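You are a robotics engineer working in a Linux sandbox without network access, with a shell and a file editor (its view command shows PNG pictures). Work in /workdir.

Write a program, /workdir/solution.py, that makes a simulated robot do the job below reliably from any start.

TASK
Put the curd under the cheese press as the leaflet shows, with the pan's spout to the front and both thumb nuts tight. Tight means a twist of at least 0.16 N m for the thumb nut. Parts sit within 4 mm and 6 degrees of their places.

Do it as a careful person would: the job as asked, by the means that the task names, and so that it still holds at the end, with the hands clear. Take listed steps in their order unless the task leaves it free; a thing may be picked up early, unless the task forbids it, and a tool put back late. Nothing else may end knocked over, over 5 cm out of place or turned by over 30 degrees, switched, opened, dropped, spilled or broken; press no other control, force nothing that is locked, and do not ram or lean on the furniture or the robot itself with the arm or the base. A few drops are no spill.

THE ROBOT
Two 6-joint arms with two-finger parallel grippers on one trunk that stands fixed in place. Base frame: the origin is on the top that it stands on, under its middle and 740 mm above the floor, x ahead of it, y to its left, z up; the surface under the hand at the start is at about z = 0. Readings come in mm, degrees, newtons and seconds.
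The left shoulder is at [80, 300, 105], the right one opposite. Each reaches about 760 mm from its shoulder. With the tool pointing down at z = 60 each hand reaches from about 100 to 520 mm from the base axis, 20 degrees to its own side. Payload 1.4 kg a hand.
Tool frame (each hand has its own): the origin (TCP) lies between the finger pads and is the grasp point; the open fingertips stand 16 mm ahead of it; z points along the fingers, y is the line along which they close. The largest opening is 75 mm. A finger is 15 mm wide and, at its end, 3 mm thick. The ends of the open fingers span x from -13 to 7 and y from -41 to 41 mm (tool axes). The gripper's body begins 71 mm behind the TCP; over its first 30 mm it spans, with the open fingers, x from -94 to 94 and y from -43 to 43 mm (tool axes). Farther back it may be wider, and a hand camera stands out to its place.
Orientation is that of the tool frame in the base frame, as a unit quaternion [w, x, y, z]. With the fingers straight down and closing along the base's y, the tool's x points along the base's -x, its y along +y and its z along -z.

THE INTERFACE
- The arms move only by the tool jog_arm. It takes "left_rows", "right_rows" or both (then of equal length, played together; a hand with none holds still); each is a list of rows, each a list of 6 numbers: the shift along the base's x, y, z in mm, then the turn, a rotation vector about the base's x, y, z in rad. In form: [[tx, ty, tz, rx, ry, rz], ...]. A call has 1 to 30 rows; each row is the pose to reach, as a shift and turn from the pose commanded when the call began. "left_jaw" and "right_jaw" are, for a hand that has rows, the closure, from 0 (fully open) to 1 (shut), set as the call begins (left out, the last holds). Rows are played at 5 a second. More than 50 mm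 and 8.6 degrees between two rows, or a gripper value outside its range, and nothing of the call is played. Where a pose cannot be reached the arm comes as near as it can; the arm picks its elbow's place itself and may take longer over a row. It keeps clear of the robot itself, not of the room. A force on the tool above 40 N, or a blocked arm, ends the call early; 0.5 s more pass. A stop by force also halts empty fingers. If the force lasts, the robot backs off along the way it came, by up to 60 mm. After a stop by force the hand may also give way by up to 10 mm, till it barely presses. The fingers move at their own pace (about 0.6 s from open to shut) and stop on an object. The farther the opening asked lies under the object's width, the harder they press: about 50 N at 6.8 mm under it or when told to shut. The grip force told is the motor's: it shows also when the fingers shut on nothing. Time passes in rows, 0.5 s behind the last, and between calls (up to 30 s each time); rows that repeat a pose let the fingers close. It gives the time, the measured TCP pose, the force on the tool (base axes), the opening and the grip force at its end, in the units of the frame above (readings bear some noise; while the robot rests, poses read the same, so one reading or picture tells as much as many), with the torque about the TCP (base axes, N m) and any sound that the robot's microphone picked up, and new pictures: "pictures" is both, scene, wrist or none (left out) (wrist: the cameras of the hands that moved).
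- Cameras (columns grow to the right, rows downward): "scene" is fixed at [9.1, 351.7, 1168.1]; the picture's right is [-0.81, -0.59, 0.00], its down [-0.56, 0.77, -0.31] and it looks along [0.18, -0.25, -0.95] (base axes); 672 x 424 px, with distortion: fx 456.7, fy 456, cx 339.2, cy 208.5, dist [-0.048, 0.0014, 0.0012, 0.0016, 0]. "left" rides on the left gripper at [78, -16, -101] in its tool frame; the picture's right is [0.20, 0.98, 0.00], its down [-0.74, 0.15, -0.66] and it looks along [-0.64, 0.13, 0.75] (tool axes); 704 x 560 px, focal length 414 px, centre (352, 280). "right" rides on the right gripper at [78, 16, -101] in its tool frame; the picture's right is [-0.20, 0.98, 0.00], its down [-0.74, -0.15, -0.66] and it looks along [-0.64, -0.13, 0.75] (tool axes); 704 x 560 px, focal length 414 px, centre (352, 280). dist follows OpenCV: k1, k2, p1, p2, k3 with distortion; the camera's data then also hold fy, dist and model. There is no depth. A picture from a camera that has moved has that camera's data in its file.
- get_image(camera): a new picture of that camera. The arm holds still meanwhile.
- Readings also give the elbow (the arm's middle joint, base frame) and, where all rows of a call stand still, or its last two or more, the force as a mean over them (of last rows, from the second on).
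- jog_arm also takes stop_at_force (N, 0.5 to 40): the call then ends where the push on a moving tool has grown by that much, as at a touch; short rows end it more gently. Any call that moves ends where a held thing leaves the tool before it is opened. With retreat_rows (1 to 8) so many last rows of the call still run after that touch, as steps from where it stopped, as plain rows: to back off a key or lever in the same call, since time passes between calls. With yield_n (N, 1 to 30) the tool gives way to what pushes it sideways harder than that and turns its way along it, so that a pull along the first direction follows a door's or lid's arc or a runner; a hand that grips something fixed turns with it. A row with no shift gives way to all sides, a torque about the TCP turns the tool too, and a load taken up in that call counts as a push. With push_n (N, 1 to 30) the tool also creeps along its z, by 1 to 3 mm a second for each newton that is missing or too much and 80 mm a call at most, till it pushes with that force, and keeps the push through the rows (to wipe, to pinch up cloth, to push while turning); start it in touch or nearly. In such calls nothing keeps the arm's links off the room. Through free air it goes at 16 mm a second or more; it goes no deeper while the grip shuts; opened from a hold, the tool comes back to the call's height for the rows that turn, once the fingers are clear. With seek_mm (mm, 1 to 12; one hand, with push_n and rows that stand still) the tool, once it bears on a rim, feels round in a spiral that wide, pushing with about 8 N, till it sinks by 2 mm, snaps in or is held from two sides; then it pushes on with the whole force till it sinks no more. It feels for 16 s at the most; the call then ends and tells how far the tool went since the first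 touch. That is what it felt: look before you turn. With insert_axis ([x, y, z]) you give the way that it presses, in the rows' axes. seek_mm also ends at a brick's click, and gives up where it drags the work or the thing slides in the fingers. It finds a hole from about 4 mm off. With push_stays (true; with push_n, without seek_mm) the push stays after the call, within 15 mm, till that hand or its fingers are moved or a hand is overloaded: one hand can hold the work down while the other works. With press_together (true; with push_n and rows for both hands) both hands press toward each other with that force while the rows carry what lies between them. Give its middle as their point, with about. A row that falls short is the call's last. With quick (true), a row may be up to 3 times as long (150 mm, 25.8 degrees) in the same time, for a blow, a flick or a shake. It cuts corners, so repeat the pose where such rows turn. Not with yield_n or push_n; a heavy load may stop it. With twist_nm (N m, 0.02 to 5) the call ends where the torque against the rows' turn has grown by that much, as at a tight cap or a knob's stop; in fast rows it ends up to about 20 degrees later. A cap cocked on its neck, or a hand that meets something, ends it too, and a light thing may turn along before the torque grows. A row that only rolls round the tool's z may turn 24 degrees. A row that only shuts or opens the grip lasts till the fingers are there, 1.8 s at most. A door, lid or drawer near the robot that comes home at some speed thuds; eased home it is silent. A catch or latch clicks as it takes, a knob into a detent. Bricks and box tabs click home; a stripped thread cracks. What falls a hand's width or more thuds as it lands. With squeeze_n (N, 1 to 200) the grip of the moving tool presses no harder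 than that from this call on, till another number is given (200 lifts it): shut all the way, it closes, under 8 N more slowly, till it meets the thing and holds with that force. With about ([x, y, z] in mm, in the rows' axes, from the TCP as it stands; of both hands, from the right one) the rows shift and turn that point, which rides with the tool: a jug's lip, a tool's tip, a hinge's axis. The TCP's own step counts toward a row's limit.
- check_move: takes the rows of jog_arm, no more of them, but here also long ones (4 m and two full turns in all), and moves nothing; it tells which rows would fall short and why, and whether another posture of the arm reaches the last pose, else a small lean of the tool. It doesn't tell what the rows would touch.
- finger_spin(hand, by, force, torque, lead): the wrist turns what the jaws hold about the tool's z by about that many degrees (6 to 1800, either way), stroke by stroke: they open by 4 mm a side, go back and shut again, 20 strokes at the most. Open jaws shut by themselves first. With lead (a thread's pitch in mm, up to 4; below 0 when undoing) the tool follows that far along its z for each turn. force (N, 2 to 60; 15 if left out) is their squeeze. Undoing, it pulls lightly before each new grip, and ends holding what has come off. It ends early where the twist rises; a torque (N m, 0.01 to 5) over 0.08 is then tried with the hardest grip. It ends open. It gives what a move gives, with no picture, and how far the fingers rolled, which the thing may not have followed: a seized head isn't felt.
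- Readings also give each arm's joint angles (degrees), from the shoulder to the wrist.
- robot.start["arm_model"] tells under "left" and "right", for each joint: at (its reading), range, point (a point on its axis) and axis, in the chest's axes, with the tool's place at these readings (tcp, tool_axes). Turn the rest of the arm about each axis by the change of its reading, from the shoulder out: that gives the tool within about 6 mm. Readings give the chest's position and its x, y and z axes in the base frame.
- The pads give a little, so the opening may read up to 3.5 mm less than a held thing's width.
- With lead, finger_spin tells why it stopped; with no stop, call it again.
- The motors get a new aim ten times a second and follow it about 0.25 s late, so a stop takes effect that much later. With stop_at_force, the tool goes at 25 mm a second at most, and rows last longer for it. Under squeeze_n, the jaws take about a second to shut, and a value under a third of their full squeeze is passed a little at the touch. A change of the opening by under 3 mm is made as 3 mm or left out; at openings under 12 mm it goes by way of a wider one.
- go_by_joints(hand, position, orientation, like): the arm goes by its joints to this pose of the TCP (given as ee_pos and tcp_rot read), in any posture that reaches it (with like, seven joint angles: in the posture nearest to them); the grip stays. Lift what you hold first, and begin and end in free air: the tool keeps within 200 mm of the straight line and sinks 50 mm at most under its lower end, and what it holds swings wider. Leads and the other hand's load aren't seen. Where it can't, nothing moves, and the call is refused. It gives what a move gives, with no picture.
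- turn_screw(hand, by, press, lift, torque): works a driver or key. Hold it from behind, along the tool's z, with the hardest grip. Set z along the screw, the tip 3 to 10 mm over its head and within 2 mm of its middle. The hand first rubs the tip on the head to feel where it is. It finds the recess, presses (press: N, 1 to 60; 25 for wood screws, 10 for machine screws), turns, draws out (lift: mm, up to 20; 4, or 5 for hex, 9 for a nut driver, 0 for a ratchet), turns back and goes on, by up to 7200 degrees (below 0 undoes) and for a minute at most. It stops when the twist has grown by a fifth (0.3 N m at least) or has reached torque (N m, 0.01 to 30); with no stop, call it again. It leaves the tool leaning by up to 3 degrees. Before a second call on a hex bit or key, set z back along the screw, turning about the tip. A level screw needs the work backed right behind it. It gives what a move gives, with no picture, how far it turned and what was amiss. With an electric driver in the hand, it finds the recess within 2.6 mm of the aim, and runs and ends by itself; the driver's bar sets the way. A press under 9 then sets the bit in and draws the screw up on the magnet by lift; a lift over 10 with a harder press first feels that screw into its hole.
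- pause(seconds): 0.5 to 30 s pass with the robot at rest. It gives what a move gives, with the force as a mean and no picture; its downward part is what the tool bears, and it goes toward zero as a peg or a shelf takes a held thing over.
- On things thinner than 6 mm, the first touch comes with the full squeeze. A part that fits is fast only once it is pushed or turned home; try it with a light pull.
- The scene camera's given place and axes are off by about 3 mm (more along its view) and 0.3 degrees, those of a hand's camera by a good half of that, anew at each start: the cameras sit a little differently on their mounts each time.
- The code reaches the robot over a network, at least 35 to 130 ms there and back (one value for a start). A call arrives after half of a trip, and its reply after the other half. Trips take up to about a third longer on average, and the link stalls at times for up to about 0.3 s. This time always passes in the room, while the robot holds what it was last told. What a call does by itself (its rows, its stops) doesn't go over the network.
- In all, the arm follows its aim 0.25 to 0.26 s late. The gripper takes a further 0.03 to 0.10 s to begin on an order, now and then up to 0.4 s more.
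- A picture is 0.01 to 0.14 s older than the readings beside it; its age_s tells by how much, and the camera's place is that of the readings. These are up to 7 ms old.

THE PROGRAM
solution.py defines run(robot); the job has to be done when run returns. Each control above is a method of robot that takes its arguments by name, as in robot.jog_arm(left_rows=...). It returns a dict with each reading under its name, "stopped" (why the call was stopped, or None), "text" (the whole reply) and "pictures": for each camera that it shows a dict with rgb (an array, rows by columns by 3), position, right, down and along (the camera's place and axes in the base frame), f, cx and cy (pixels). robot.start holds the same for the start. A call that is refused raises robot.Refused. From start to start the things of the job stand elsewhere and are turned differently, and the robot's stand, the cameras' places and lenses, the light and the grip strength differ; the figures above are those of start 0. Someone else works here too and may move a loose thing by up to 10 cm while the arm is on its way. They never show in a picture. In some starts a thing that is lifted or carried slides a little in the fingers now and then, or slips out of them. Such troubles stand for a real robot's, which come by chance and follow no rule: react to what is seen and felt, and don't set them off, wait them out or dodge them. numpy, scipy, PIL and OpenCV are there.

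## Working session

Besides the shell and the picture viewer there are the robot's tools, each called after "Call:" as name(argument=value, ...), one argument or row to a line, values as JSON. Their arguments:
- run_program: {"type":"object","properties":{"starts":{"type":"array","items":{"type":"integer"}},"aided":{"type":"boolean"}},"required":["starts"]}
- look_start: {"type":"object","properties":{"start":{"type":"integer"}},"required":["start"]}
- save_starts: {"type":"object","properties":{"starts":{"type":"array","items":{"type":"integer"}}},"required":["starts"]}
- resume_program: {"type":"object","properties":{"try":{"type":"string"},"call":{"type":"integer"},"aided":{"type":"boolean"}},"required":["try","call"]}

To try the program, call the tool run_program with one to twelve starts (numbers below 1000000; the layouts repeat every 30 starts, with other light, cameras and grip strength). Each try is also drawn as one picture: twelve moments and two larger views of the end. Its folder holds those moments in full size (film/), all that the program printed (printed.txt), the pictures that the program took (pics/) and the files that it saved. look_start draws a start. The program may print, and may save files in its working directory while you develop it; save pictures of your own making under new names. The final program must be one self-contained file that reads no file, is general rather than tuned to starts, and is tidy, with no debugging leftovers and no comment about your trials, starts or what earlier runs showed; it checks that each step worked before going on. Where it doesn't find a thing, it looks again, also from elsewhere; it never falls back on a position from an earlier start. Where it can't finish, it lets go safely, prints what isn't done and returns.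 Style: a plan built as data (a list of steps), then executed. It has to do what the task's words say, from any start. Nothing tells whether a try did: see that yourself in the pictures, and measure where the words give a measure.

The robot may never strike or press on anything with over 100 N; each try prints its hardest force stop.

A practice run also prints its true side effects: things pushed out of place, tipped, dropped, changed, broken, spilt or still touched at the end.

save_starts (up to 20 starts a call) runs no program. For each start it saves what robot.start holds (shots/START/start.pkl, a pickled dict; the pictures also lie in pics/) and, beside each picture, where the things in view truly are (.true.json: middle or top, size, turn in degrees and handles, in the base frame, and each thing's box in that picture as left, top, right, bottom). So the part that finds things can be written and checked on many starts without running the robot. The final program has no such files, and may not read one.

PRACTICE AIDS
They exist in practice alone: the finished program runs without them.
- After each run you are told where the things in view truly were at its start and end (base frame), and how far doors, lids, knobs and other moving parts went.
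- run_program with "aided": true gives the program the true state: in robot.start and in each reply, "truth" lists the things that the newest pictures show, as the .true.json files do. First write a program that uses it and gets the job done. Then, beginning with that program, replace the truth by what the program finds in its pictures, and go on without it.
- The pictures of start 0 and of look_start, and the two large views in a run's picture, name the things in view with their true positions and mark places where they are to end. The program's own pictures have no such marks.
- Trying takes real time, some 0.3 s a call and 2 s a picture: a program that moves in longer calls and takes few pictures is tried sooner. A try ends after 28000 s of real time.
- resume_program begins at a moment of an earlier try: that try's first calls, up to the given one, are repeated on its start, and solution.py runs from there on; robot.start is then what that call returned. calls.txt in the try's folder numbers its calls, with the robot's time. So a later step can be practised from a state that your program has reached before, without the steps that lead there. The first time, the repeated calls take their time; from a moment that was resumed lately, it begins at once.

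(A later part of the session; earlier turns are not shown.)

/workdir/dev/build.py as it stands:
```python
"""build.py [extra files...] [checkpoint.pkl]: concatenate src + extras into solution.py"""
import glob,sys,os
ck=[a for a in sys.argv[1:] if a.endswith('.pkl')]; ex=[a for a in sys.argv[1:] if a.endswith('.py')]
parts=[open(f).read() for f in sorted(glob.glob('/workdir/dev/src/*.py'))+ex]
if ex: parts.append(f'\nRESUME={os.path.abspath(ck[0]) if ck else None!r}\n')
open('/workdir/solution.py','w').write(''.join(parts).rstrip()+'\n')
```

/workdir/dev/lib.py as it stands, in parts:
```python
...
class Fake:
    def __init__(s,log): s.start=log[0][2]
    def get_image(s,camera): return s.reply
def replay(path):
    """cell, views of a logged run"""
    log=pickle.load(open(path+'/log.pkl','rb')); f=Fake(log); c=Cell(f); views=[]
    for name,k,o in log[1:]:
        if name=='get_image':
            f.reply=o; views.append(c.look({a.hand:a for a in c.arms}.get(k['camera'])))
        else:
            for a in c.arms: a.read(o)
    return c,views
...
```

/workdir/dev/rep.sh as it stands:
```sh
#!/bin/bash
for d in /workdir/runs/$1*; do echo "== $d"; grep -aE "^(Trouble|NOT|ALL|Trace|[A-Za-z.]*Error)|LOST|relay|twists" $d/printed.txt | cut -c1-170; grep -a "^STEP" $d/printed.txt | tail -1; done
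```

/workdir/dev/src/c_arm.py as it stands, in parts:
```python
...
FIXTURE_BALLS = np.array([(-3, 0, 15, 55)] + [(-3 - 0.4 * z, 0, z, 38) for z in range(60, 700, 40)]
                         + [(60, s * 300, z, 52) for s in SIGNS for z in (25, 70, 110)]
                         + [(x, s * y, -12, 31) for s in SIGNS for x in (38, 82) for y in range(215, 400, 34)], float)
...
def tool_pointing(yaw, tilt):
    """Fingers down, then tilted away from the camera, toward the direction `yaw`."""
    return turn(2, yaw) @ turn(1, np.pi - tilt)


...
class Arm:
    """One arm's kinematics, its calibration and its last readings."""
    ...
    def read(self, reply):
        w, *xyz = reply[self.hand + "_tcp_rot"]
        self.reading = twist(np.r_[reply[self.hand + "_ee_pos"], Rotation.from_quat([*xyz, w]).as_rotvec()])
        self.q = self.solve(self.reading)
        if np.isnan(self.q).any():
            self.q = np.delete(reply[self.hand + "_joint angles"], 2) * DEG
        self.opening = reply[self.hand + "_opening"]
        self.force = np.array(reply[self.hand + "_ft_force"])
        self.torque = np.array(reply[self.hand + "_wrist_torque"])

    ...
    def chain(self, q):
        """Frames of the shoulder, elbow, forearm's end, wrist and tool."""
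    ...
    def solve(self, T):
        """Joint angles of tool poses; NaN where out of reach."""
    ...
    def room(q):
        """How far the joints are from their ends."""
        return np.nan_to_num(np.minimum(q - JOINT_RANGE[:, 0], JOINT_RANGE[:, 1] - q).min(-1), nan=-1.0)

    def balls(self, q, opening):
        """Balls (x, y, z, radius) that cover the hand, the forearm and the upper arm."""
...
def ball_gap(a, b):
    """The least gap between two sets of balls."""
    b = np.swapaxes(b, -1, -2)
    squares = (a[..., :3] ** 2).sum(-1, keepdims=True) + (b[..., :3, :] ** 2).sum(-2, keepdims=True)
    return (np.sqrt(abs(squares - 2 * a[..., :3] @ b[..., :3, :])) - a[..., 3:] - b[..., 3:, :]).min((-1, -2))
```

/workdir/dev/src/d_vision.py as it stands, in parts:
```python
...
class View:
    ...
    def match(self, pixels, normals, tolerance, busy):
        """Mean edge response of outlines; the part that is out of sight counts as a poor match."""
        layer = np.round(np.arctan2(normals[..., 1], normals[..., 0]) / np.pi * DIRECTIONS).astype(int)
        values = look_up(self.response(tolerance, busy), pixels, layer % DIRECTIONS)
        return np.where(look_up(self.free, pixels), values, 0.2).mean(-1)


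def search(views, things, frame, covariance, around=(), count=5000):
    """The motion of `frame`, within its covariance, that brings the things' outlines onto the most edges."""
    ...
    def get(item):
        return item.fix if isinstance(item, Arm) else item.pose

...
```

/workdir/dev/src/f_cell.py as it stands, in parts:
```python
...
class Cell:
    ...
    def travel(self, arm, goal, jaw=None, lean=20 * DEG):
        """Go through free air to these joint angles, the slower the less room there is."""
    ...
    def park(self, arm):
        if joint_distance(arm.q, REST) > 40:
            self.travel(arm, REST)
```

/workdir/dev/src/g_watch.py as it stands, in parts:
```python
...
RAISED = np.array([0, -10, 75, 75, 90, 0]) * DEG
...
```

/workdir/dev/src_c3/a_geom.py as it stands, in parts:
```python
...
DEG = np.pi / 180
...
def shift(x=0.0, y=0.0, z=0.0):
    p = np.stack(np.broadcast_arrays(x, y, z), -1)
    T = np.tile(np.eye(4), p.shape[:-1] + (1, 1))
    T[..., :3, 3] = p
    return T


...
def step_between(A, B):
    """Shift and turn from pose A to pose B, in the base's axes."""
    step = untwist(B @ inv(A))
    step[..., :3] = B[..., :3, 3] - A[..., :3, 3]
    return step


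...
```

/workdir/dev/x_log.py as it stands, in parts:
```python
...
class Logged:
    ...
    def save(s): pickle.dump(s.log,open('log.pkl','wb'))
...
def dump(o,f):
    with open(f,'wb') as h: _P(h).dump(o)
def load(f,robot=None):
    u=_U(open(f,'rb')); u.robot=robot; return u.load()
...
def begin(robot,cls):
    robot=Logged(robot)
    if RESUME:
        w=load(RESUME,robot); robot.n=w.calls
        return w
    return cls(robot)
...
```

Call:
run_program(
  starts=[34,36,37,38,40,42],
)

```text
start 34: the program ran to its end; ended at 1253 s after 504 calls; force stops 0; side effects: none; picture: runs/027_start34/film.png
truly, at the start (base frame, mm): whey pan middle [240.0, 330.0, 10.0], turned -121.0 degrees; curd mould middle [218.0, -179.0, 41.0], turned 84.0 degrees; wooden follower middle [497.0, -308.0, 32.0], turned -139.0 degrees; cross bar middle [452.0, 353.0, 10.0], turned -87.0 degrees; coil spring middle [392.0, -85.0, 15.0], turned 28.0 degrees; coil spring middle [356.0, 54.0, 15.0], turned 96.0 degrees; thumb nut middle [132.0, 489.0, 7.0], turned 117.0 degrees; thumb nut middle [256.0, 503.0, 7.0], turned 110.0 degrees; leaflet middle [596.0, 22.0, 133.0], turned -92.0 degrees
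truly, at the end (base frame, mm): whey pan middle [231.0, 79.0, 32.0], turned -90.0 degrees; curd mould middle [245.0, 78.0, 67.0], turned 73.0 degrees; wooden follower middle [245.0, 79.0, 113.0], turned -64.0 degrees; cross bar middle [245.0, 80.0, 141.0], turned 90.0 degrees; coil spring middle [245.0, -15.0, 166.0], turned 58.0 degrees; coil spring middle [245.0, 175.0, 166.0], turned 170.0 degrees; thumb nut middle [245.0, 175.0, 189.0], turned 40.0 degrees; thumb nut middle [245.0, -15.0, 189.0], turned 59.0 degrees
 [-0.01  0.27  0.07] None
      stroke 17 28.5 [-1.7 -0.3  0.1] [ 0.   -0.19  0.07] None
      stroke 4 28.1 [-0.1  1.7 -0.4] [ 0.01  0.   -0.21] stopped in row 8 (left hand): the torque grew by the amount asked; the commanded pose is now the measured one
      twists [0.39]
   sits {'mou': 0.93, 'bar': 0.96, 'fol': 0.85, 'pan': 0.93, 'nut': 0.89, 'spr': 0.91, 'pre': 0.88} [ 0.04  0.05  1.04 -0.1  -0.12 -0.  ]
STEP make sure that the right thumb nut is still tight 0 1214 488 84
   strokes left 35 [   6. -129.]
   sits {'mou': 0.0, 'bar': 0.78, 'fol': 0.0, 'pan': 0.0, 'nut': 0.84, 'spr': 0.79, 'pre': 0.68} [-0.03 -0.05  1.24 -0.16 -0.24 -0.  ]
      stroke 0 28.7 [ 0.5 -0.2 -0.1] [-0.04  0.01 -0.22] stopped in row 5 (left hand): the torque grew by the amount asked; the commanded pose is now the measured one
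      twists [0.2  0.42]
   sits {'mou': 0.0, 'bar': 0.83, 'fol': 0.0, 'pan': 0.0, 'nut': 0.84, 'spr': 0.78, 'pre': 0.92} [ 0.04  0.06  1.32 -0.13 -0.15 -0.  ]
ALL DONE 1253 504 86

start 36: the program ran to its end; ended at 1502 s after 654 calls; force stops 0; side effects: none; picture: runs/027_start36/film.png
truly, at the start (base frame, mm): whey pan middle [353.0, 225.0, 10.0], turned 9.0 degrees; curd mould middle [434.0, -288.0, 41.0], turned -105.0 degrees; wooden follower middle [213.0, -244.0, 32.0], turned -39.0 degrees; cross bar middle [489.0, 145.0, 10.0], turned 81.0 degrees; coil spring middle [173.0, -57.0, 15.0], turned -180.0 degrees; coil spring middle [317.0, -327.0, 15.0], turned -124.0 degrees; thumb nut middle [139.0, 234.0, 7.0], turned 90.0 degrees; leaflet middle [649.0, -7.0, 133.0], turned -90.0 degrees
truly, at the end (base frame, mm): whey pan middle [281.0, -20.0, 32.0], turned -90.0 degrees; curd mould middle [295.0, -19.0, 67.0], turned -27.0 degrees; wooden follower middle [294.0, -20.0, 113.0], turned 9.0 degrees; cross bar middle [295.0, -19.0, 141.0], turned -90.0 degrees; coil spring middle [296.0, -114.0, 166.0], turned 75.0 degrees; coil spring middle [295.0, 75.0, 166.0], turned -64.0 degrees; thumb nut middle [295.0, 75.0, 189.0], turned 22.0 degrees; thumb nut middle [295.0, -115.0, 189.0], turned 74.0 degrees
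-0.7 -2.9] [-0.01 -0.17  0.26] None
      stroke 2 27.9 [ 0.3  1.1 -0.4] [-0.01 -0.07 -0.21] stopped in row 6 (left hand): the torque grew by the amount asked; the commanded pose is now the measured one
      twists [0.3  0.19 0.15 0.1  0.25 0.45]
   sits {'mou': 0.94, 'bar': 0.87, 'fol': 0.84, 'pan': 0.44, 'nut': 0.87, 'spr': 0.73, 'pre': 0.91} [-0.06  0.08  1.29 -0.09 -0.21 -0.  ]
STEP make sure that the right thumb nut is still tight 0 1459 633 95
   strokes right 30 [102. -27.]
   sits {'mou': 0.94, 'bar': 0.93, 'fol': 0.87, 'pan': 1.0, 'nut': 0.91, 'spr': 0.79, 'pre': 0.92} [-0.03 -0.07  1.23  0.11 -0.23 -0.  ]
      stroke 0 28.3 [ 0.5 -0.5  0.3] [ 0.07  0.12 -0.27] stopped in row 5 (right hand): the torque grew by the amount asked; the commanded pose is now the measured one
      twists [0.18 0.09 0.14 0.13 0.29 0.33 0.57]
   sits {'mou': 0.97, 'bar': 0.94, 'fol': 0.9, 'pan': 0.97, 'nut': 0.92, 'spr': 0.86, 'pre': 0.9} [-0.02 -0.05  1.22 -0.02 -0.07 -0.  ]
ALL DONE 1502 654 96

start 37: the program ran to its end; ended at 1375 s after 712 calls; force stops 0; side effects: none; picture: runs/027_start37/film.png
truly, at the start (base frame, mm): whey pan middle [169.0, 85.0, 10.0], turned -56.0 degrees; curd mould middle [259.0, -367.0, 41.0], turned -158.0 degrees; wooden follower middle [418.0, -331.0, 32.0], turned -17.0 degrees; cross bar middle [412.0, 181.0, 10.0], turned 106.0 degrees; coil spring middle [456.0, -413.0, 15.0], turned 167.0 degrees; coil spring middle [208.0, -451.0, 15.0], turned -178.0 degrees; thumb nut middle [162.0, 228.0, 7.0], turned 124.0 degrees; thumb nut middle [256.0, 221.0, 7.0], turned 94.0 degrees; leaflet middle [600.0, -165.0, 133.0], turned -89.0 degrees
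truly, at the end (base frame, mm): whey pan middle [281.0, -120.0, 32.0], turned -90.0 degrees; curd mould middle [294.0, -119.0, 67.0], turned -70.0 degrees; wooden follower middle [294.0, -120.0, 113.0], turned -2.0 degrees; cross bar middle [295.0, -120.0, 141.0], turned 90.0 degrees; coil spring middle [294.0, -214.0, 166.0], turned -145.0 degrees; coil spring middle [208.0, -451.0, 15.0], turned -178.0 degrees; thumb nut middle [162.0, 228.0, 7.0], turned 124.0 degrees; thumb nut middle [256.0, 221.0, 7.0], turned 94.0 degrees; leaflet middle [600.0, -165.0, 133.0], turned -89.0 degrees
pring right 1.0 tilt 35 [-5.54  1.48 27.19] [ 207.63 -456.07    0.     -0.  ]
   look 0.84 [-1.12  1.19 -0.12  0.   -0.01  0.  ]
   look 0.71 [0.54 0.52 0.02 0.   0.   0.  ]
   look 0.79 [ 0.04 -0.17 -0.05  0.01 -0.    0.  ]
   grip 0.0 [ 31.51  -8.28 -48.11  -0.06   0.11  -0.39] [0.  0.1 0.3]
Trouble while trying to put the left spring on: the grip missed the spring.
   found nut 0.81 0.67 [163.51 224.94  -0.45   0.  ]
   found nut 0.8 0.63 [257.56 217.95  -0.09   0.  ]
   found spring 0.63 1.0 [ 207.58 -455.61    0.     -0.  ]
STEP put the left spring on 5 1347 699 126
   pick spring right 1.0 tilt 35 [-5.54  1.48 27.19] [ 207.58 -455.61    0.     -0.  ]
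   look 0.93 [-0.92  0.68 -0.1   0.01 -0.01  0.  ]
   look 0.76 [ 0.31  0.73 -0.1  -0.    0.    0.  ]
   look 0.76 [ 0.03  0.07 -0.09  0.01 -0.    0.  ]
   grip 0.0 [ 34.94  -9.36 -53.53   0.37   0.36  -0.03] [-0.2 -0.3 -0.7]
Trouble while trying to put the left spring on: the grip missed the spring.
NOT DONE put the left spring on

start 38: the program ran to its end; ended at 1525 s after 684 calls; force stops 0; side effects: none; picture: runs/027_start38/film.png
truly, at the start (base frame, mm): whey pan middle [234.0, 299.0, 10.0], turned -112.0 degrees; curd mould middle [265.0, -201.0, 41.0], turned 62.0 degrees; wooden follower middle [429.0, -389.0, 32.0], turned -146.0 degrees; cross bar middle [446.0, 357.0, 10.0], turned 84.0 degrees; coil spring middle [66.0, -172.0, 15.0], turned -57.0 degrees; coil spring middle [319.0, -365.0, 15.0], turned 3.0 degrees; thumb nut middle [337.0, 461.0, 7.0], turned 17.0 degrees; thumb nut middle [374.0, 317.0, 7.0], turned 80.0 degrees; leaflet middle [513.0, -28.0, 133.0], turned -95.0 degrees
truly, at the end (base frame, mm): whey pan middle [231.0, 30.0, 32.0], turned -90.0 degrees; curd mould middle [243.0, 30.0, 67.0], turned 124.0 degrees; wooden follower middle [244.0, 30.0, 113.0], turned -56.0 degrees; cross bar middle [245.0, 30.0, 141.0], turned -90.0 degrees; coil spring middle [66.0, -172.0, 15.0], turned -57.0 degrees; coil spring middle [245.0, -65.0, 166.0], turned 77.0 degrees; thumb nut middle [337.0, 461.0, 7.0], turned 17.0 degrees; thumb nut middle [374.0, 317.0, 7.0], turned 80.0 degrees; leaflet middle [513.0, -28.0, 133.0], turned -95.0 degrees
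[338.61 461.53  -0.01   0.  ]
   found nut 0.83 0.59 [375.53 315.17  -0.14   0.  ]
   found spring 0.36 0.43 [  69.22 -167.64    0.      0.  ]
   found spring 0.23 0.0 [ 714. -662.    0.    0.]
   found spring 0.22 0.0 [ -18. -194.    0.    0.]
STEP put the left spring on 5 1383 627 106
   sits {'mou': 0.73, 'bar': 0.97, 'fol': 0.94, 'pan': 0.89, 'spr': 0.28, 'pre': 0.82} [ 8.19  4.47 -4.01 -0.68  1.2   0.  ]
   found nut 0.87 0.75 [337.93 460.1   -0.34   0.  ]
   found nut 0.86 0.61 [375.17 315.1   -0.34   0.  ]
   found spring 0.42 0.9 [  66.1  -174.57    0.03   -0.  ]
   pick spring left 0.91 tilt 30 [ 1.29  4.83 27.66] [  66.1  -174.57    0.03   -0.  ]
   look 0.98 [-3.1  -0.05  0.01 -0.   -0.01  0.  ]
   look 0.75 [ 0.12 -0.25  0.04  0.    0.    0.  ]
   look 0.77 [ 0.14 -0.23  0.    0.    0.01  0.  ]
   grip 0.0 [  0.63 -15.45 -28.81   0.35  -0.28  -0.33] [ 0.1 -0.1  0.8]
Trouble while trying to put the left spring on: the grip missed the spring.
NOT DONE put the left spring on

start 40: the program ran to its end; ended at 880 s after 460 calls; force stops 0; side effects: none; picture: runs/027_start40/film.png
truly, at the start (base frame, mm): whey pan middle [164.0, 137.0, 10.0], turned -20.0 degrees; curd mould middle [399.0, -307.0, 41.0], turned -9.0 degrees; wooden follower middle [202.0, -493.0, 32.0], turned -69.0 degrees; cross bar middle [406.0, -17.0, 10.0], turned -73.0 degrees; coil spring middle [397.0, -424.0, 15.0], turned -78.0 degrees; coil spring middle [142.0, -241.0, 15.0], turned -8.0 degrees; thumb nut middle [362.0, 185.0, 7.0], turned 126.0 degrees; thumb nut middle [370.0, 247.0, 7.0], turned 115.0 degrees; leaflet middle [617.0, -126.0, 133.0], turned -92.0 degrees
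truly, at the end (base frame, mm): whey pan middle [282.0, -121.0, 32.0], turned -90.0 degrees; curd mould middle [295.0, -120.0, 67.0], turned 71.0 degrees; wooden follower middle [295.0, -119.0, 113.0], turned 66.0 degrees; cross bar middle [295.0, -120.0, 141.0], turned -90.0 degrees; coil spring middle [295.0, -215.0, 166.0], turned -33.0 degrees; coil spring middle [142.0, -241.0, 15.0], turned -8.0 degrees; thumb nut middle [362.0, 185.0, 7.0], turned 126.0 degrees; thumb nut middle [370.0, 247.0, 7.0], turned 115.0 degrees; leaflet middle [617.0, -126.0, 133.0], turned -92.0 degrees
-0.12    0.  ]
   look 0.95 [-1.02 -0.09 -0.04 -0.02 -0.01  0.  ]
   look 0.97 [-0.36 -0.46 -0.05 -0.   -0.02 -0.  ]
   look 0.9 [-0.32 -0.05 -0.03 -0.01 -0.01 -0.  ]
   grip 0.0 [  3.66   1.37 -51.17   0.1   -0.05   0.02] [-0.6  0.8  0.3]
Trouble while trying to put the left spring on: the grip missed the spring.
   found nut 0.86 0.75 [370.45 251.55   0.11   0.  ]
   found nut 0.86 0.74 [362.2  189.14   0.17   0.  ]
   found spring 0.49 0.94 [ 140.95 -236.82   -0.08   -0.  ]
STEP put the left spring on 5 850 448 100
   relay -0.08 0.21 [ 213.63 -337.65    0.     -0.1 ]
   pick spring right 0.21 tilt 5 [-0.87  0.   28.96] [ 140.95 -236.82   -0.08   -0.  ]
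   look 0.85 [-1.05  0.04 -0.03 -0.01 -0.01  0.  ]
   look 0.91 [-0.37 -0.31 -0.07 -0.   -0.02 -0.  ]
   look 0.89 [ 0.33 -0.14 -0.01 -0.   -0.01  0.  ]
   grip 0.0 [  2.39  -0.41 -41.88  -0.02  -0.4    0.14] [ 0.1  0.7 -1. ]
Trouble while trying to put the left spring on: the grip missed the spring.
NOT DONE put the left spring on

start 42: the program ran to its end; ended at 1344 s after 561 calls; force stops 0; side effects: none; picture: runs/027_start42/film.png
truly, at the start (base frame, mm): whey pan middle [217.0, 214.0, 10.0], turned 10.0 degrees; curd mould middle [464.0, 5.0, 41.0], turned 108.0 degrees; wooden follower middle [430.0, -386.0, 32.0], turned 115.0 degrees; cross bar middle [472.0, 342.0, 10.0], turned 111.0 degrees; coil spring middle [445.0, -261.0, 15.0], turned 27.0 degrees; coil spring middle [153.0, -383.0, 15.0], turned 1.0 degrees; thumb nut middle [218.0, 372.0, 7.0], turned 105.0 degrees; thumb nut middle [383.0, 403.0, 7.0], turned 93.0 degrees; leaflet middle [660.0, -39.0, 133.0], turned -89.0 degrees
truly, at the end (base frame, mm): whey pan middle [282.0, -20.0, 32.0], turned -90.0 degrees; curd mould middle [295.0, -20.0, 67.0], turned 36.0 degrees; wooden follower middle [296.0, -20.0, 113.0], turned 145.0 degrees; cross bar middle [295.0, -21.0, 141.0], turned 90.0 degrees; coil spring middle [294.0, -115.0, 166.0], turned 152.0 degrees; coil spring middle [296.0, 75.0, 166.0], turned 151.0 degrees; thumb nut middle [295.0, 75.0, 189.0], turned 60.0 degrees; thumb nut middle [295.0, -115.0, 189.0], turned 68.0 degrees
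0.6 -0.9 -0.1] [0.02 0.03 0.  ] None
      stroke 17 28.8 [ 0.8 -1.   2.1] [ 0.09  0.23 -0.21] stopped in row 21 (left hand): the torque grew by the amount asked; the commanded pose is now the measured one
      twists [0.11 0.05 0.28 0.31 0.56]
   sits {'mou': 0.92, 'bar': 0.96, 'fol': 0.93, 'pan': 0.84, 'nut': 0.95, 'spr': 0.74, 'pre': 0.91} [ 0.06  0.1   1.06 -0.13 -0.13  0.  ]
STEP make sure that the right thumb nut is still tight 0 1300 539 88
   strokes right 30 [102. -27.]
   sits {'mou': 0.91, 'bar': 0.9, 'fol': 0.86, 'pan': 0.96, 'nut': 0.9, 'spr': 0.97, 'pre': 0.78} [ 0.08 -0.11  0.95  0.09 -0.17 -0.  ]
      stroke 0 28.8 [-0.9  0.   1. ] [ 0.03 -0.04 -0.15] stopped in row 5 (right hand): the torque grew by the amount asked; the commanded pose is now the measured one
      twists [0.27 0.35 0.24 0.23 0.15 0.11 0.18 0.45]
   sits {'mou': 0.9, 'bar': 0.9, 'fol': 0.91, 'pan': 1.0, 'nut': 0.9, 'spr': 0.94, 'pre': 0.78} [ 0.13 -0.04  1.04  0.02 -0.02  0.  ]
ALL DONE 1344 561 90
```

```bash
cd /workdir/dev; ./rep.sh 027 | uniq -c | cut -c5-; cat > t42.py <<'E'
from lib import *
import re,collections
for d in sorted(glob.glob('/workdir/runs/'+sys.argv[1]+'*')):
    log=pickle.load(open(d+'/log.pkl','rb')); seen=collections.Counter()
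    for i,(n,k,o) in enumerate(log[1:],1):
        ls=[l for l in o['text'].split('\n') if not re.match(r'(time|left_|right_|chest|picture|scene|left|right)',l) and 'torque grew' not in l]
        if ls and n!='get_image':
            key=re.sub(r'[-\d.]+','#',' '.join(ls)); seen[key]+=1
            if seen[key]<=2:
                h='left' if 'left_rows' in k else 'right'
                print(d[-7:],i,h,o[h+'_ee_pos'],o[h+'_joint angles'],' '.join(ls)[:300])
E
python t42.py 027
```

```text
  1 == /workdir/runs/027_start34
  1       twists [0.37]
  1       twists [0.39]
  1       twists [0.2  0.42]
  1 ALL DONE 1253 504 86
  1 STEP make sure that the right thumb nut is still tight 0 1214 488 84
  1 == /workdir/runs/027_start36
  1    relay -0.3 0.38 [400.58 219.69   0.     1.95]
  1 Trouble while trying to start the left thumb nut: the nut did not go in.
  1       twists [0.18 0.14 0.17 0.25 0.49]
  1       twists [0.3  0.19 0.15 0.1  0.25 0.45]
  1       twists [0.18 0.09 0.14 0.13 0.29 0.33 0.57]
  1 ALL DONE 1502 654 96
  1 STEP make sure that the right thumb nut is still tight 0 1459 633 95
  1 == /workdir/runs/027_start37
  3 Trouble while trying to set the pan on the base, its spout to the front: the pan does not sit in its place.
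  6 Trouble while trying to put the left spring on: the grip missed the spring.
  1 NOT DONE put the left spring on
  1 STEP put the left spring on 5 1347 699 126
  1 == /workdir/runs/027_start38
  2 Trouble while trying to put the left spring on: the spring was not found.
  4 Trouble while trying to put the left spring on: the grip missed the spring.
  1 NOT DONE put the left spring on
  1 STEP put the left spring on 5 1383 627 106
  1 == /workdir/runs/027_start40
  1    relay -0.07 0.21 [ 213.57 -335.49    0.      3.1 ]
  1 Trouble while trying to put the left spring on: the grip missed the spring.
  1    relay -0.07 0.21 [ 282.24 -301.58    0.     -2.42]
  1 Trouble while trying to put the left spring on: the grip missed the spring.
  1    relay -0.08 0.18 [ 238.79 -304.19    0.      0.71]
  1 Trouble while trying to put the left spring on: the grip missed the spring.
  1    relay -0.07 0.2 [ 208.99 -317.95    0.      2.16]
  1 Trouble while trying to put the left spring on: the grip missed the spring.
  1    relay -0.08 0.21 [ 226.13 -364.84    0.      2.54]
  1 Trouble while trying to put the left spring on: the grip missed the spring.
  1    relay -0.08 0.21 [ 213.63 -337.65    0.     -0.1 ]
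  1 Trouble while trying to put the left spring on: the grip missed the spring.
  1 NOT DONE put the left spring on
  1 STEP put the left spring on 5 850 448 100
  1 == /workdir/runs/027_start42
  1 Trouble while trying to put the right spring on: the spring is not where it was.
  1    relay -0.21 0.31 [ 178.78 -404.38    0.     -2.89]
  1       twists [0.39]
  1       twists [0.11 0.05 0.28 0.31 0.56]
  1       twists [0.27 0.35 0.24 0.23 0.15 0.11 0.18 0.45]
  1 ALL DONE 1344 561 90
  1 STEP make sure that the right thumb nut is still tight 0 1300 539 88
```

```bash
cd /workdir/dev; cat > t43.py <<'E'
from lib import *
for r in ('027_start37','027_start38','027_start40'):
    log=pickle.load(open('/workdir/runs/'+r+'/log.pkl','rb'))
    i=max(i for i,(n,k,o) in enumerate(log) if k.get('squeeze_n')==15)
    print(r)
    for j in range(i-9,i+1):
        n,k,o=log[j]
        if n=='get_image': print(j,'img'); continue
        h='left' if 'left_rows' in k else 'right'
        print(j,h,k[h+'_rows'][-1],o[h+'_ee_pos'],o[h+'_joint angles'],o[h+'_elbow'],o['stopped'])
    print(log[i-2][2]['text'])
E
python t43.py
```

```text
027_start37
700 right [-60.81845, -33.92214, -64.29138, -0.87579, -0.20325, 0.48925] [261.7, -356.7, 291.3] [-49.8, -34.8, 0.0, 104.1, 71.6, 55.3, 38.5] [-24.0, -200.1, 321.8] None
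701 right [-100.52217, -62.31921, -184.64404, -0.70388, 0.35006, 0.72195] [161.8, -419.4, 106.5] [-67.8, -38.9, 0.0, 135.9, 64.8, 62.5, -45.0] [5.0, -165.1, 310.9] None
702 img
703 right [31.55634, -10.74496, -54.7939, -0.00491, 0.01352, 0.00154] [179.1, -425.1, 76.4] [-61.7, -37.1, 0.0, 142.4, 53.5, 64.9, -39.0] [-6.1, -176.9, 315.8] None
704 img
705 right [18.23298, -5.38201, -29.54105, -0.00294, 0.00583, 0.00058] [179.0, -425.2, 75.9] [-61.7, -37.1, 0.0, 142.5, 53.3, 64.9, -39.0] [-6.1, -176.9, 315.8] None
706 right [-2.26511, 5.90955, -11.57322, 0.01917, 0.03297, -0.00668] [179.0, -425.2, 75.8] [-61.7, -37.1, 0.0, 142.5, 53.3, 64.9, -39.0] [-6.1, -176.9, 315.8] None
707 right [0.0, 0.0, 0.0, -0.0, 0.0, -0.0] [179.0, -425.2, 75.8] [-61.7, -37.1, 0.0, 142.5, 53.3, 64.9, -39.0] [-6.1, -176.9, 315.8] None
708 img
709 right [0.0, 0.0, 0.0, -0.0, 0.0, 0.0] [178.9, -424.7, 74.1] [-61.3, -36.7, 0.0, 142.6, 53.2, 65.4, -38.4] [-6.0, -179.1, 316.9] None
time: 1361.8
left_ee_pos: [321.4, 323.4, 356.9]
left_tcp_rot: [-0.059, 0.817, -0.429, 0.38]
left_ft_force: [-1.0, 0.2, -0.3]
left_mean force: [0.24, -0.16, 0.04]
left_wrist_torque: [0.04, -0.01, -0.01]
left_opening: 0.0
left_grip_force: 43.9
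left_joint angles: [-35.0, -19.8, 0.0, 84.5, 84.5, 55.0, 99.6]
left_elbow: [3.0, 260.0, 353.0]
right_ee_pos: [179.0, -425.2, 75.8]
right_tcp_rot: [0.28, 0.149, 0.948, -0.002]
right_ft_force: [-0.4, 0.8, 0.4]
right_mean force: [-0.25, -0.1, 0.07]
right_wrist_torque: [-0.02, -0.02, 0.03]
right_opening: 40.0
right_grip_force: 0.1
right_joint angles: [-61.7, -37.1, 0.0, 142.5, 53.3, 64.9, -39.0]
right_elbow: [-6.1, -176.9, 315.8]
right joints allow a turn about the tool's z of: [0.0, -80.0]
chest position: [-0.0, 0.2, 105.2]
chest axes: [[1.0, 0.0, 0.0], [0.0, 1.0, 0.0], [0.0, 0.0, 1.0]]
027_start38
670 left [-98.60222, -109.76253, -45.74146, 0.1194, -0.38002, -0.80375] [180.6, -45.0, 234.4] [60.9, -2.6, 0.0, 90.1, 53.8, 71.8, 14.8] [64.0, 293.0, 369.0] None
671 left [-116.63399, -95.97678, -101.27749, 0.07149, -0.42268, -0.7345] [65.7, -139.6, 134.1] [87.3, 14.5, 0.0, 90.4, 40.5, 81.5, -13.2] [63.9, 213.9, 361.1] None
672 img
673 left [-12.98408, -32.28204, -55.70161, -0.00146, 0.00301, -2e-05] [52.7, -173.1, 78.5] [89.3, 23.0, 0.0, 91.6, 30.5, 82.5, -11.9] [61.0, 177.1, 347.9] None
674 img
675 left [-5.07365, -17.53845, -30.02227, -0.0005, 0.00122, -3e-05] [51.8, -175.1, 74.2] [89.5, 23.7, 0.0, 91.6, 29.8, 82.6, -11.8] [61.1, 174.0, 346.9] None
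676 left [-4.05919, -8.82322, -4.14232, -0.01574, -0.00345, 0.00161] [51.7, -175.2, 74.2] [89.5, 23.7, 0.0, 91.6, 29.8, 82.6, -11.8] [61.1, 174.0, 346.9] None
677 left [-4.00159, -2.57723, 3.27927, -0.00892, -0.00327, 0.00166] [46.3, -177.5, 75.1] [90.3, 23.9, 0.0, 91.3, 29.6, 83.2, -10.9] [58.9, 173.1, 345.9] None
678 img
679 left [0.0, 0.0, 0.0, 0.0, -0.0, 0.0] [47.0, -179.0, 76.9] [90.2, 24.0, 0.0, 90.9, 29.6, 83.3, -10.8] [58.9, 173.1, 345.9] None
time: 1505.6
left_ee_pos: [46.3, -177.5, 75.1]
left_tcp_rot: [0.197, 0.746, 0.591, -0.236]
left_ft_force: [0.4, 1.0, 0.7]
left_wrist_torque: [0.01, 0.0, -0.01]
left_opening: 40.0
left_grip_force: 0.2
left_joint angles: [90.3, 23.9, 0.0, 91.3, 29.6, 83.2, -10.9]
left_elbow: [58.9, 173.1, 345.9]
right_ee_pos: [322.6, -324.2, 357.1]
right_tcp_rot: [0.058, 0.818, 0.429, 0.378]
right_ft_force: [0.0, 0.1, -0.6]
right_wrist_torque: [0.0, -0.03, -0.01]
right_opening: 0.0
right_grip_force: 39.1
right_joint angles: [-35.0, -19.2, 0.0, 83.8, 84.9, 55.1, 99.5]
right_elbow: [5.2, -262.1, 354.0]
left joints allow a turn about the tool's z of: [110.0, -130.0]
chest position: [-0.0, 0.1, 104.9]
chest axes: [[1.0, 0.0, 0.0], [0.0, 1.0, 0.0], [0.0, 0.0, 1.0]]
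027_start40
448 img
449 right [-190.2874, 94.70054, -218.99345, -1.02202, 0.0169, 1.92764] [130.5, -229.2, 138.0] [31.2, -38.9, 0.0, 126.4, 83.8, 90.2, 34.4] [-65.0, -375.0, 310.0] None
450 img
451 right [4.69424, 1.01508, -64.60488, -0.00083, -0.00127, -7e-05] [135.3, -229.5, 77.7] [30.3, -39.9, 0.0, 140.6, 71.0, 90.3, 32.6] [-69.1, -375.0, 307.0] None
452 img
453 right [2.83215, 0.16818, -35.055, -0.00075, -0.00098, -6e-05] [135.3, -229.5, 77.7] [30.3, -39.9, 0.0, 140.6, 71.0, 90.3, 32.6] [-69.1, -375.0, 307.0] None
454 right [-0.75534, -1.67922, -7.22526, -0.00712, 0.00447, 0.00271] [135.3, -229.5, 77.6] [30.3, -39.9, 0.0, 140.6, 71.0, 90.3, 32.6] [-69.1, -375.0, 307.0] None
455 right [-0.01964, -1.24947, -0.67169, -0.00709, 0.00454, 0.00274] [135.6, -230.4, 77.7] [29.9, -40.0, 0.0, 140.6, 71.0, 90.3, 32.2] [-70.0, -375.0, 307.1] None
456 img
457 right [0.0, 0.0, 0.0, 0.0, -0.0, -0.0] [135.8, -230.9, 77.4] [29.7, -40.4, 0.0, 140.8, 70.9, 90.3, 32.2] [-70.8, -375.1, 306.2] None
time: 867.0
left_ee_pos: [324.0, 322.9, 352.9]
left_tcp_rot: [-0.06, 0.818, -0.428, 0.379]
left_ft_force: [-0.3, -0.5, 0.2]
left_wrist_torque: [0.02, 0.0, 0.02]
left_opening: 0.0
left_grip_force: 41.5
left_joint angles: [-34.3, -20.3, 0.0, 85.9, 83.0, 55.5, 100.4]
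left_elbow: [1.0, 260.1, 353.1]
right_ee_pos: [135.6, -230.4, 77.7]
right_tcp_rot: [0.064, 0.019, 0.997, 0.035]
right_ft_force: [0.4, 0.5, -0.5]
right_wrist_torque: [0.0, 0.01, -0.01]
right_opening: 40.0
right_grip_force: 0.1
right_joint angles: [29.9, -40.0, 0.0, 140.6, 71.0, 90.3, 32.2]
right_elbow: [-70.0, -375.0, 307.1]
right joints allow a turn about the tool's z of: [0.0, -20.0]
chest position: [0.0, -0.1, 105.1]
chest axes: [[1.0, 0.0, 0.0], [0.0, 1.0, 0.0], [0.0, 0.0, 1.0]]
```

```bash
cd /workdir/dev; cat > x_exp.py <<'E'

def run(robot):
    w=begin(robot,Builder); r=w.robot
    for a in w.arms: w.travel(a,RAISED,jaw=0)
    for a in w.arms: w.park(a)
    L,R=w.arms
    for a,q in ((R,[29.9,-40,140.6,71,90.3,32.2]),(R,[-61.7,-37.1,142.5,53.3,64.9,-39]),(L,[90.3,23.9,91.3,29.6,83.2,-10.9])):
        T=a.chain(np.array(q)*DEG)[4]
        poses=np.array([T@shift(z=z) for z in (-120,-60,-30,-10,0,10,30,50)])
        o=r.check_move(**{a.hand+'_rows':step_between(a.aim,poses).round(5).tolist()})
        print({k:v for k,v in o.items() if k not in('pictures',)})
    r.save()
E
python build.py x_log.py x_exp.py
```

```text
(no output)
```

Call:
run_program(
  starts=[40],
)

```text
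start 40: the program ran to its end; ended at 15 s after 7 calls; force stops 0; side effects: none; picture: runs/028_start40/film.png
truly, at the start (base frame, mm): whey pan middle [164.0, 137.0, 10.0], turned -20.0 degrees; curd mould middle [399.0, -307.0, 41.0], turned -9.0 degrees; wooden follower middle [202.0, -493.0, 32.0], turned -69.0 degrees; cross bar middle [406.0, -17.0, 10.0], turned -73.0 degrees; coil spring middle [397.0, -424.0, 15.0], turned -78.0 degrees; coil spring middle [142.0, -241.0, 15.0], turned -8.0 degrees; thumb nut middle [362.0, 185.0, 7.0], turned 126.0 degrees; thumb nut middle [370.0, 247.0, 7.0], turned 115.0 degrees; leaflet middle [617.0, -126.0, 133.0], turned -92.0 degrees
truly, at the end (base frame, mm): whey pan middle [164.0, 137.0, 10.0], turned -20.0 degrees; curd mould middle [399.0, -307.0, 41.0], turned -9.0 degrees; wooden follower middle [202.0, -493.0, 32.0], turned -69.0 degrees; cross bar middle [406.0, -17.0, 10.0], turned -73.0 degrees; coil spring middle [397.0, -424.0, 15.0], turned -78.0 degrees; coil spring middle [142.0, -241.0, 15.0], turned -8.0 degrees; thumb nut middle [362.0, 185.0, 7.0], turned 126.0 degrees; thumb nut middle [370.0, 247.0, 7.0], turned 115.0 degrees; leaflet middle [617.0, -126.0, 133.0], turned -92.0 degrees
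{'stopped': None, 'text': 'right hand would fall short: row 1, 2, 3 (row 1: joint 4 at its end (1 is at the shoulder); short by 252.0 mm and 117.0 degrees; another posture of the arm reaches the last pose)', 'right hand would fall short': 'row 1, 2, 3 (row 1: joint 4 at its end (1 is at the shoulder); short by 252.0 mm and 117.0 degrees; another posture of the arm reaches the last pose)'}
{'stopped': None, 'text': 'right hand would fall short: row 1, 6, 7, 8 (row 1: joint 4 at its end (1 is at the shoulder); short by 266.0 mm and 106.0 degrees; another posture of the arm reaches the last pose)', 'right hand would fall short': 'row 1, 6, 7, 8 (row 1: joint 4 at its end (1 is at the shoulder); short by 266.0 mm and 106.0 degrees; another posture of the arm reaches the last pose)'}
{'stopped': None, 'text': 'left hand would fall short: row 1, 2, 3, 4, 5, 6, 7, 8 (row 1: joint 4, 6 at its end (1 is at the shoulder); short by 499.0 mm and 139.0 degrees; no clear posture reaches the last pose from here)', 'left hand would fall short': 'row 1, 2, 3, 4, 5, 6, 7, 8 (row 1: joint 4, 6 at its end (1 is at the shoulder); short by 499.0 mm and 139.0 degrees; no clear posture reaches the last pose from here)'}
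```

```bash
cd /workdir/dev; cat > x_exp.py <<'E'

def run(robot):
    w=begin(robot,Builder); r=w.robot
    for a in w.arms: w.travel(a,RAISED,jaw=0)
    for a in w.arms: w.park(a)
    L,R=w.arms; out=[]; rng=np.random.default_rng(int(abs(robot.start['left_ee_pos'][2]*10)))
    w.travel(R,np.array([0,-15,85,80,90,0])*DEG,jaw=40); t0=time.time()
    a=R
    while len(out)<260 and time.time()-t0<900:
        p=[rng.uniform(20,260),rng.uniform(-560,260),10]
        T=shift(*p)@tool_pointing(rng.uniform(-np.pi,np.pi),rng.uniform(0,42)*DEG)
        poses=np.array([T@shift(z=z) for z in np.arange(-160,1,8)]); q=a.solve(poses)
        if a.room(q).min()<3*DEG: continue
        way=a.chain(np.linspace(a.q,q[0],10)[1:-1])[4]
        try: o=r.check_move(**{a.hand+'_rows':step_between(a.aim,np.vstack([way,poses])).round(5).tolist()})
        except r.Refused as e: print(e); continue
        out.append((q,o['text']))
    pickle.dump(out,open('probe.pkl','wb')); print(len(out),time.time()-t0)
E
python build.py x_log.py x_exp.py
```

```text
(no output)
```

Call:
run_program(
  starts=[40,37],
)

```text
start 40: the program ran to its end; ended at 39 s after 265 calls; force stops 0; side effects: none; picture: runs/029_start40/film.png
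truly, at the start (base frame, mm): whey pan middle [164.0, 137.0, 10.0], turned -20.0 degrees; curd mould middle [399.0, -307.0, 41.0], turned -9.0 degrees; wooden follower middle [202.0, -493.0, 32.0], turned -69.0 degrees; cross bar middle [406.0, -17.0, 10.0], turned -73.0 degrees; coil spring middle [397.0, -424.0, 15.0], turned -78.0 degrees; coil spring middle [142.0, -241.0, 15.0], turned -8.0 degrees; thumb nut middle [362.0, 185.0, 7.0], turned 126.0 degrees; thumb nut middle [370.0, 247.0, 7.0], turned 115.0 degrees; leaflet middle [617.0, -126.0, 133.0], turned -92.0 degrees
truly, at the end (base frame, mm): whey pan middle [164.0, 137.0, 10.0], turned -20.0 degrees; curd mould middle [399.0, -307.0, 41.0], turned -9.0 degrees; cross bar middle [406.0, -17.0, 10.0], turned -73.0 degrees; coil spring middle [397.0, -424.0, 15.0], turned -78.0 degrees; coil spring middle [142.0, -241.0, 15.0], turned -8.0 degrees; thumb nut middle [362.0, 185.0, 7.0], turned 126.0 degrees; thumb nut middle [370.0, 247.0, 7.0], turned 115.0 degrees; leaflet middle [617.0, -126.0, 133.0], turned -92.0 degrees
260 35.61002779006958

start 37: the program ran to its end; ended at 39 s after 265 calls; force stops 0; side effects: none; picture: runs/029_start37/film.png
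truly, at the start (base frame, mm): whey pan middle [169.0, 85.0, 10.0], turned -56.0 degrees; curd mould middle [259.0, -367.0, 41.0], turned -158.0 degrees; wooden follower middle [418.0, -331.0, 32.0], turned -17.0 degrees; cross bar middle [412.0, 181.0, 10.0], turned 106.0 degrees; coil spring middle [456.0, -413.0, 15.0], turned 167.0 degrees; coil spring middle [208.0, -451.0, 15.0], turned -178.0 degrees; thumb nut middle [162.0, 228.0, 7.0], turned 124.0 degrees; thumb nut middle [256.0, 221.0, 7.0], turned 94.0 degrees; leaflet middle [600.0, -165.0, 133.0], turned -89.0 degrees
truly, at the end (base frame, mm): whey pan middle [169.0, 85.0, 10.0], turned -56.0 degrees; curd mould middle [259.0, -367.0, 41.0], turned -158.0 degrees; wooden follower middle [418.0, -331.0, 32.0], turned -17.0 degrees; cross bar middle [412.0, 181.0, 10.0], turned 106.0 degrees; coil spring middle [456.0, -413.0, 15.0], turned 167.0 degrees; coil spring middle [208.0, -451.0, 15.0], turned -178.0 degrees; thumb nut middle [162.0, 228.0, 7.0], turned 124.0 degrees; thumb nut middle [256.0, 221.0, 7.0], turned 94.0 degrees; leaflet middle [600.0, -165.0, 133.0], turned -89.0 degrees
260 35.22860074043274
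```

```bash
cd /workdir/dev; cat > t44.py <<'E'
from lib import *
import re,collections
D=sum([pickle.load(open(f,'rb')) for f in glob.glob('/workdir/runs/029*/probe.pkl')],[])
C=collections.Counter(re.sub(r'\d[\d., ]*','#',t) for q,t in D)
for k,v in C.most_common(): print(v,k)
a=Arm('right'); a.error=0*a.error
rows=[]
for q,t in D:
    m=re.search(r'short: row (\d+)',t)
    k=int(m[1])-9 if m else None
    if k is not None and k>0:
        sh,el,end,wr,tool=a.chain(q[k]); hand,wrist,fore,upper=a.balls(q[k],40)
        rows.append(np.r_[q[k]/DEG,tool[:3,3],wr[:3,3],ball_gap(hand,FIXTURE_BALLS[:17]),ball_gap(np.vstack([wrist,fore]),FIXTURE_BALLS[:17]),ball_gap(hand,FIXTURE_BALLS[17:]),ball_gap(wrist,FIXTURE_BALLS[17:]),ball_gap(hand,upper)])
rows=np.array(rows); rows=rows[np.argsort(rows[:,7])]
print(len(rows)); print(rows[::3].round().astype(int))
E
python t44.py
```

```text
362 every row is in reach
46 right hand would fall short: row #(row #: the arm would meet the robot's body; short by #mm and #degrees; no clear posture reaches the last pose from here)
27 right hand would fall short: row #(row #: the arm would meet the robot's body; short by #mm and #degrees; no clear posture reaches the last pose from here; it does with the tool turned by [-#-#] degrees about the base axes)
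26 right hand would fall short: row #(row #: the arm would meet the robot's body; short by #mm and #degrees; no clear posture reaches the last pose from here; it does with the tool turned by [-#] degrees about the base axes)
16 right hand would fall short: row #(row #: the arm would meet the robot's body; short by #mm and #degrees; no clear posture reaches the last pose from here; it does with the tool turned by [-#-#-#] degrees about the base axes)
14 right hand would fall short: row #(row #: the arm would meet the robot's body; short by #mm and #degrees; another posture of the arm reaches the last pose)
13 right hand would fall short: row #(row #: the arm would meet the robot's body; short by #mm and #degrees; no clear posture reaches the last pose from here; it does with the tool turned by [#] degrees about the base axes)
7 right hand would fall short: row #(row #: the arm would meet the other arm; short by #mm and #degrees; no clear posture reaches the last pose from here)
5 right hand would fall short: row #(row #: the arm would meet the robot's body; short by #mm and #degrees; no clear posture reaches the last pose from here; it does with the tool turned by [#-#] degrees about the base axes)
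2 right hand would fall short: row #(row #: the arm would meet the other arm; short by #mm and #degrees; no clear posture reaches the last pose from here; it does with the tool turned by [-#] degrees about the base axes)
1 right hand would fall short: row #(row #: the arm would meet the other arm; short by #mm and #degrees; no clear posture reaches the last pose from here; it does with the tool turned by [#-#] degrees about the base axes)
1 right hand would fall short: row #(row #: the arm would meet the other arm; short by #mm and #degrees; no clear posture reaches the last pose from here; it does with the tool turned by [#] degrees about the base axes)
117
[[ -80  -34  139   48   89   -1   96 -489   82   89 -456  250  318  150    1  146   17]
 [-101  -19  142   49   86  -26   20 -459   26   25 -478  197  296  225    3  139   20]
 [ -95  -43  141   61   95   13   42 -437   84   49 -417  255  293  144  -10  136   -2]
 [ -47  -21  136   57   88  -14  167 -423   57  183 -434  228  315  196    1  161    1]
 [ -89  -46  132   75   87  -10   64 -409  123   61 -396  295  259  124   14  165  -13]
 [ -52  -59  144   65  102   21  116 -403   92  104 -356  257  241   57  -17  118   -4]
 [ -24  -52  138   61   95    8  188 -367  118  144 -337  281  253  138  -11  144   -5]
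 [  -9  -38  137   63   91    3  200 -323   94  191 -320  265  258  196   -4  155   -8]
 [  -5  -49  133   71   83  -15  179 -302  126  149 -308  295  274  199    5  164   -8]
 [  27  -50  135   70   91    3  164 -248  119  137 -261  288  235  278    1  156   -9]
 [  28  -26  138   53   87  -12  217 -216   64  215 -218  236  226  275    0  155    7]
 [  69  -57  134   76   70  -34   65 -195  131   81 -245  295  148  213    3  150   -2]
 [  58  -51  133   65   84   -9  128 -175  138  108 -224  302  168  234    0  163   -6]
 [  46  -25  152   27  101   21  217 -162   10  181 -176  178  145  228   28   99   82]
 [  91  -32  134   64   87  -12   58 -150   95   59 -150  267   71  107    4  167   -6]
 [  77  -45  144   56   64  -44   51 -139   82   86 -187  243   89  158   -2  122   26]
 [ 100  -17  127   56   95   19   22  -91   87   22  -91  259   17   42   66  198   63]
 [  89   -1  122   54   90    2   63  -65   50   64  -35  219   15   71   74  205   63]
 [  88   -2  116   59   86  -28   77  -50   81   68  -33  252   24   90   98  218   83]
 [  86  -14  142   28   68  -41   40  -47   24   74  -84  188   -2   79   54  141  110]
 [  96   -4  118   63  107   79   42  -45   79   35  -47  251    6   47  134  230  154]
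 [  88   -1  122   54   77  -70   72  -40   49   70  -40  221   16   78  128  210  155]
 [  95   -2  111   66  105   69   42  -31  102   38  -33  274    4   63  159  229  165]
 [  80   -8  134   31   68  -40   76  -17   37  104  -57  202    3  115   85  174  125]
 [  83   -3  130   32   78  -29   81  -12   32   92  -38  202    3  102   87  191  112]
 [  85   12  117   42   88  -14   91   -5   10   88   13  181    7   96  105  150  112]
 [  85   -3  122   40   78  -30   73   -1   61   85  -25  231    6  105  116  213  115]
 [  94   -5  113   49   97   15   45    4  112   39  -24  282   21   74  133  241  123]
 [  94    5   98   64   92   10   36    9  127   36   12  299   19   87  158  214  120]
 [  79    2  129   28   66  -45   83   15   24  114  -25  188    4  122  106  197  159]
 [  81   12  112   49   61  -74   70   34   38  111   18  204    2  126  129  160  205]
 [  89    3  129   16  111   30  103   51   29   63   -3  187  -10   74  113  182  195]
 [  88   21  101   52   70  -73   54   68   25   72   63  196    5   96   93  107  216]
 [  89   26   94   45   93   10   68   98   25   68   97  197   13  102   68   85  187]
 [  92   23  101   34   87   -8   41  110   25   45   87  195   15   73   63   99  194]
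 [  87   44   57   61   85  -14   87  188   63   89  177  235   95  118    5   69  174]
 [  81   33   79   38   72  -28  106  200   69  131  145  230  112  152   32  107  244]
 [  86   26   93   21   79  -12   77  203   69   93  126  223   60  122   32  110  251]
 [  83   36   75   41   58  -44   64  210   70  118  156  224  123  143    5   89  244]]
```

```bash
cd /workdir/dev; cat > t45.py <<'E'
from lib import *
import re,collections
D=sum([pickle.load(open(f,'rb')) for f in glob.glob('/workdir/runs/029*/probe.pkl')],[])
a=Arm('right'); a.error=0*a.error
free=[];hit=[]
for q,t in D:
    m=re.search(r'short: row (\d+)',t)
    k=int(m[1])-9 if m else len(q)
    if k>0:
        free+=list(q[max(0,k-6):k])
        if m and 'other arm' not in t: hit.append(q[k])
hit+=[np.array([29.9,-40,140.6,71,90.3,32.2])*DEG,np.array([-61.7,-37.1,142.5,53.3,64.9,-39])*DEG,np.array([90.3,23.9,91.3,29.6,83.2,-10.9])*DEG]
free=np.array(free); hit=np.array(hit)
def gaps(q):
    hand,wrist,fore,upper=a.balls(q,40)
    return np.stack([ball_gap(hand,FIXTURE_BALLS[:17]),ball_gap(np.concatenate([wrist,fore],1),FIXTURE_BALLS[:17]),ball_gap(hand,FIXTURE_BALLS[17:23]),ball_gap(hand,FIXTURE_BALLS[23:]),ball_gap(np.concatenate([wrist,fore],1),FIXTURE_BALLS[17:]),ball_gap(hand,upper)],1)
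if __name__=='__main__':
    G=gaps(hit); o=np.argsort(-G.min(1))
    print(np.c_[hit/DEG,a.chain(hit)[4][:,:3,3],G][o[:32]].round().astype(int))
    F=gaps(free); print(np.percentile(F.min(1),[0,1,5,10]), np.sort(F,0)[:3])
E
python t45.py
```

```text
[[  90   24   91   30   83  -11   46  177   75   47  101   38   47  117  234]
 [  86   26   93   21   79  -12   77  203   69   60  122   32   36  110  251]
 [  81   33   79   38   72  -28  106  200   69  112  152   32   37  107  244]
 [  46  -25  152   27  101   21  217 -162   10  145  228   38   28   99   82]
 [  86   28   87   29   84   -9   82  196   68   61  124   27   37  104  243]
 [  88   -2  116   59   86  -28   77  -50   81   24   90   98  139  159   83]
 [  94    1   95   81   87  -44   61  -44  161   23   86  170  187  160  112]
 [  93    2  105   59   87  -12   46    0  111   23   88  133  179  161  105]
 [  86    6  109   61   84  -59   99  -13   74   23  105  177  162  162  158]
 [  98  -11  113   70   91    5   30  -88  129   23   59   90  145  156   59]
 [  96   -9  118   55  105   42   47  -34   99   22   59  143  161  157  138]
 [  94   -5  113   49   97   15   45    4  112   21   74  133  163  158  123]
 [ -42  -37  155   34   61  -41  235 -387   35  324  134   20   24   83   73]
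 [  92   -7  119   40   87   -5   47   14  101   20   86  117  142  157  112]
 [  85   30   83   36   92    4  105  186   65   58  130   19   33   99  232]
 [  94    5   98   64   92   10   36    9  127   19   87  158  202  162  120]
 [  85    7  104   64   66  -79   58   16   90   18  122  187  165  162  197]
 [  88   -6  128   46   88  -12   71  -63   41   18   76   58   97  158   58]
 [  88  -14  136   39   86  -12   65  -66   40   17   77   42   77  155   56]
 [ 100  -17  127   56   95   19   22  -91   87   17   42   66  113  154   63]
 [  92   12   99   66   89  -22   60   -2   90   17   89  150  167  164  108]
 [  90    8  104   66   91   12   54  -26   90   17   97  138  167  163  102]
 [  88   -1  122   54   77  -70   72  -40   49   16   78  158  128  159  155]
 [ 105  -24  132   37  111   28   31  -32  109   16   42  100  123  152  113]
 [  95   16   93   65   84  -44   46   38   89   16   80  137  147  154  156]
 [  91    5  105   32  104   18   78  106  122   15   96  120  123  162  206]
 [  89   -1  122   54   90    2   63  -65   50   15   71   74  119  160   63]
 [  82    6  117   52   70  -76   83   -5   40   15  111  190  157  162  188]
 [  92   23  101   34   87   -8   41  110   25   15   73   66   63   99  194]
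 [  89    6  101   40  110   28  100   93  131   15  111  133  134  162  209]
 [  91   25   97   42   92    5   56  100   25   14   88   75   72   90  186]
 [  30  -40  141   71   90   32  136 -230   78  180  276   14   56  136   33]]
[-19.44  -3.93   4.47  10.46] [[-19.44  19.8  -11.74   4.55  58.12 -10.71]
 [-19.43  20.59  -9.28  11.35  64.25  -7.  ]
 [-17.83  22.    -8.84  12.55  67.66  -6.96]]
```

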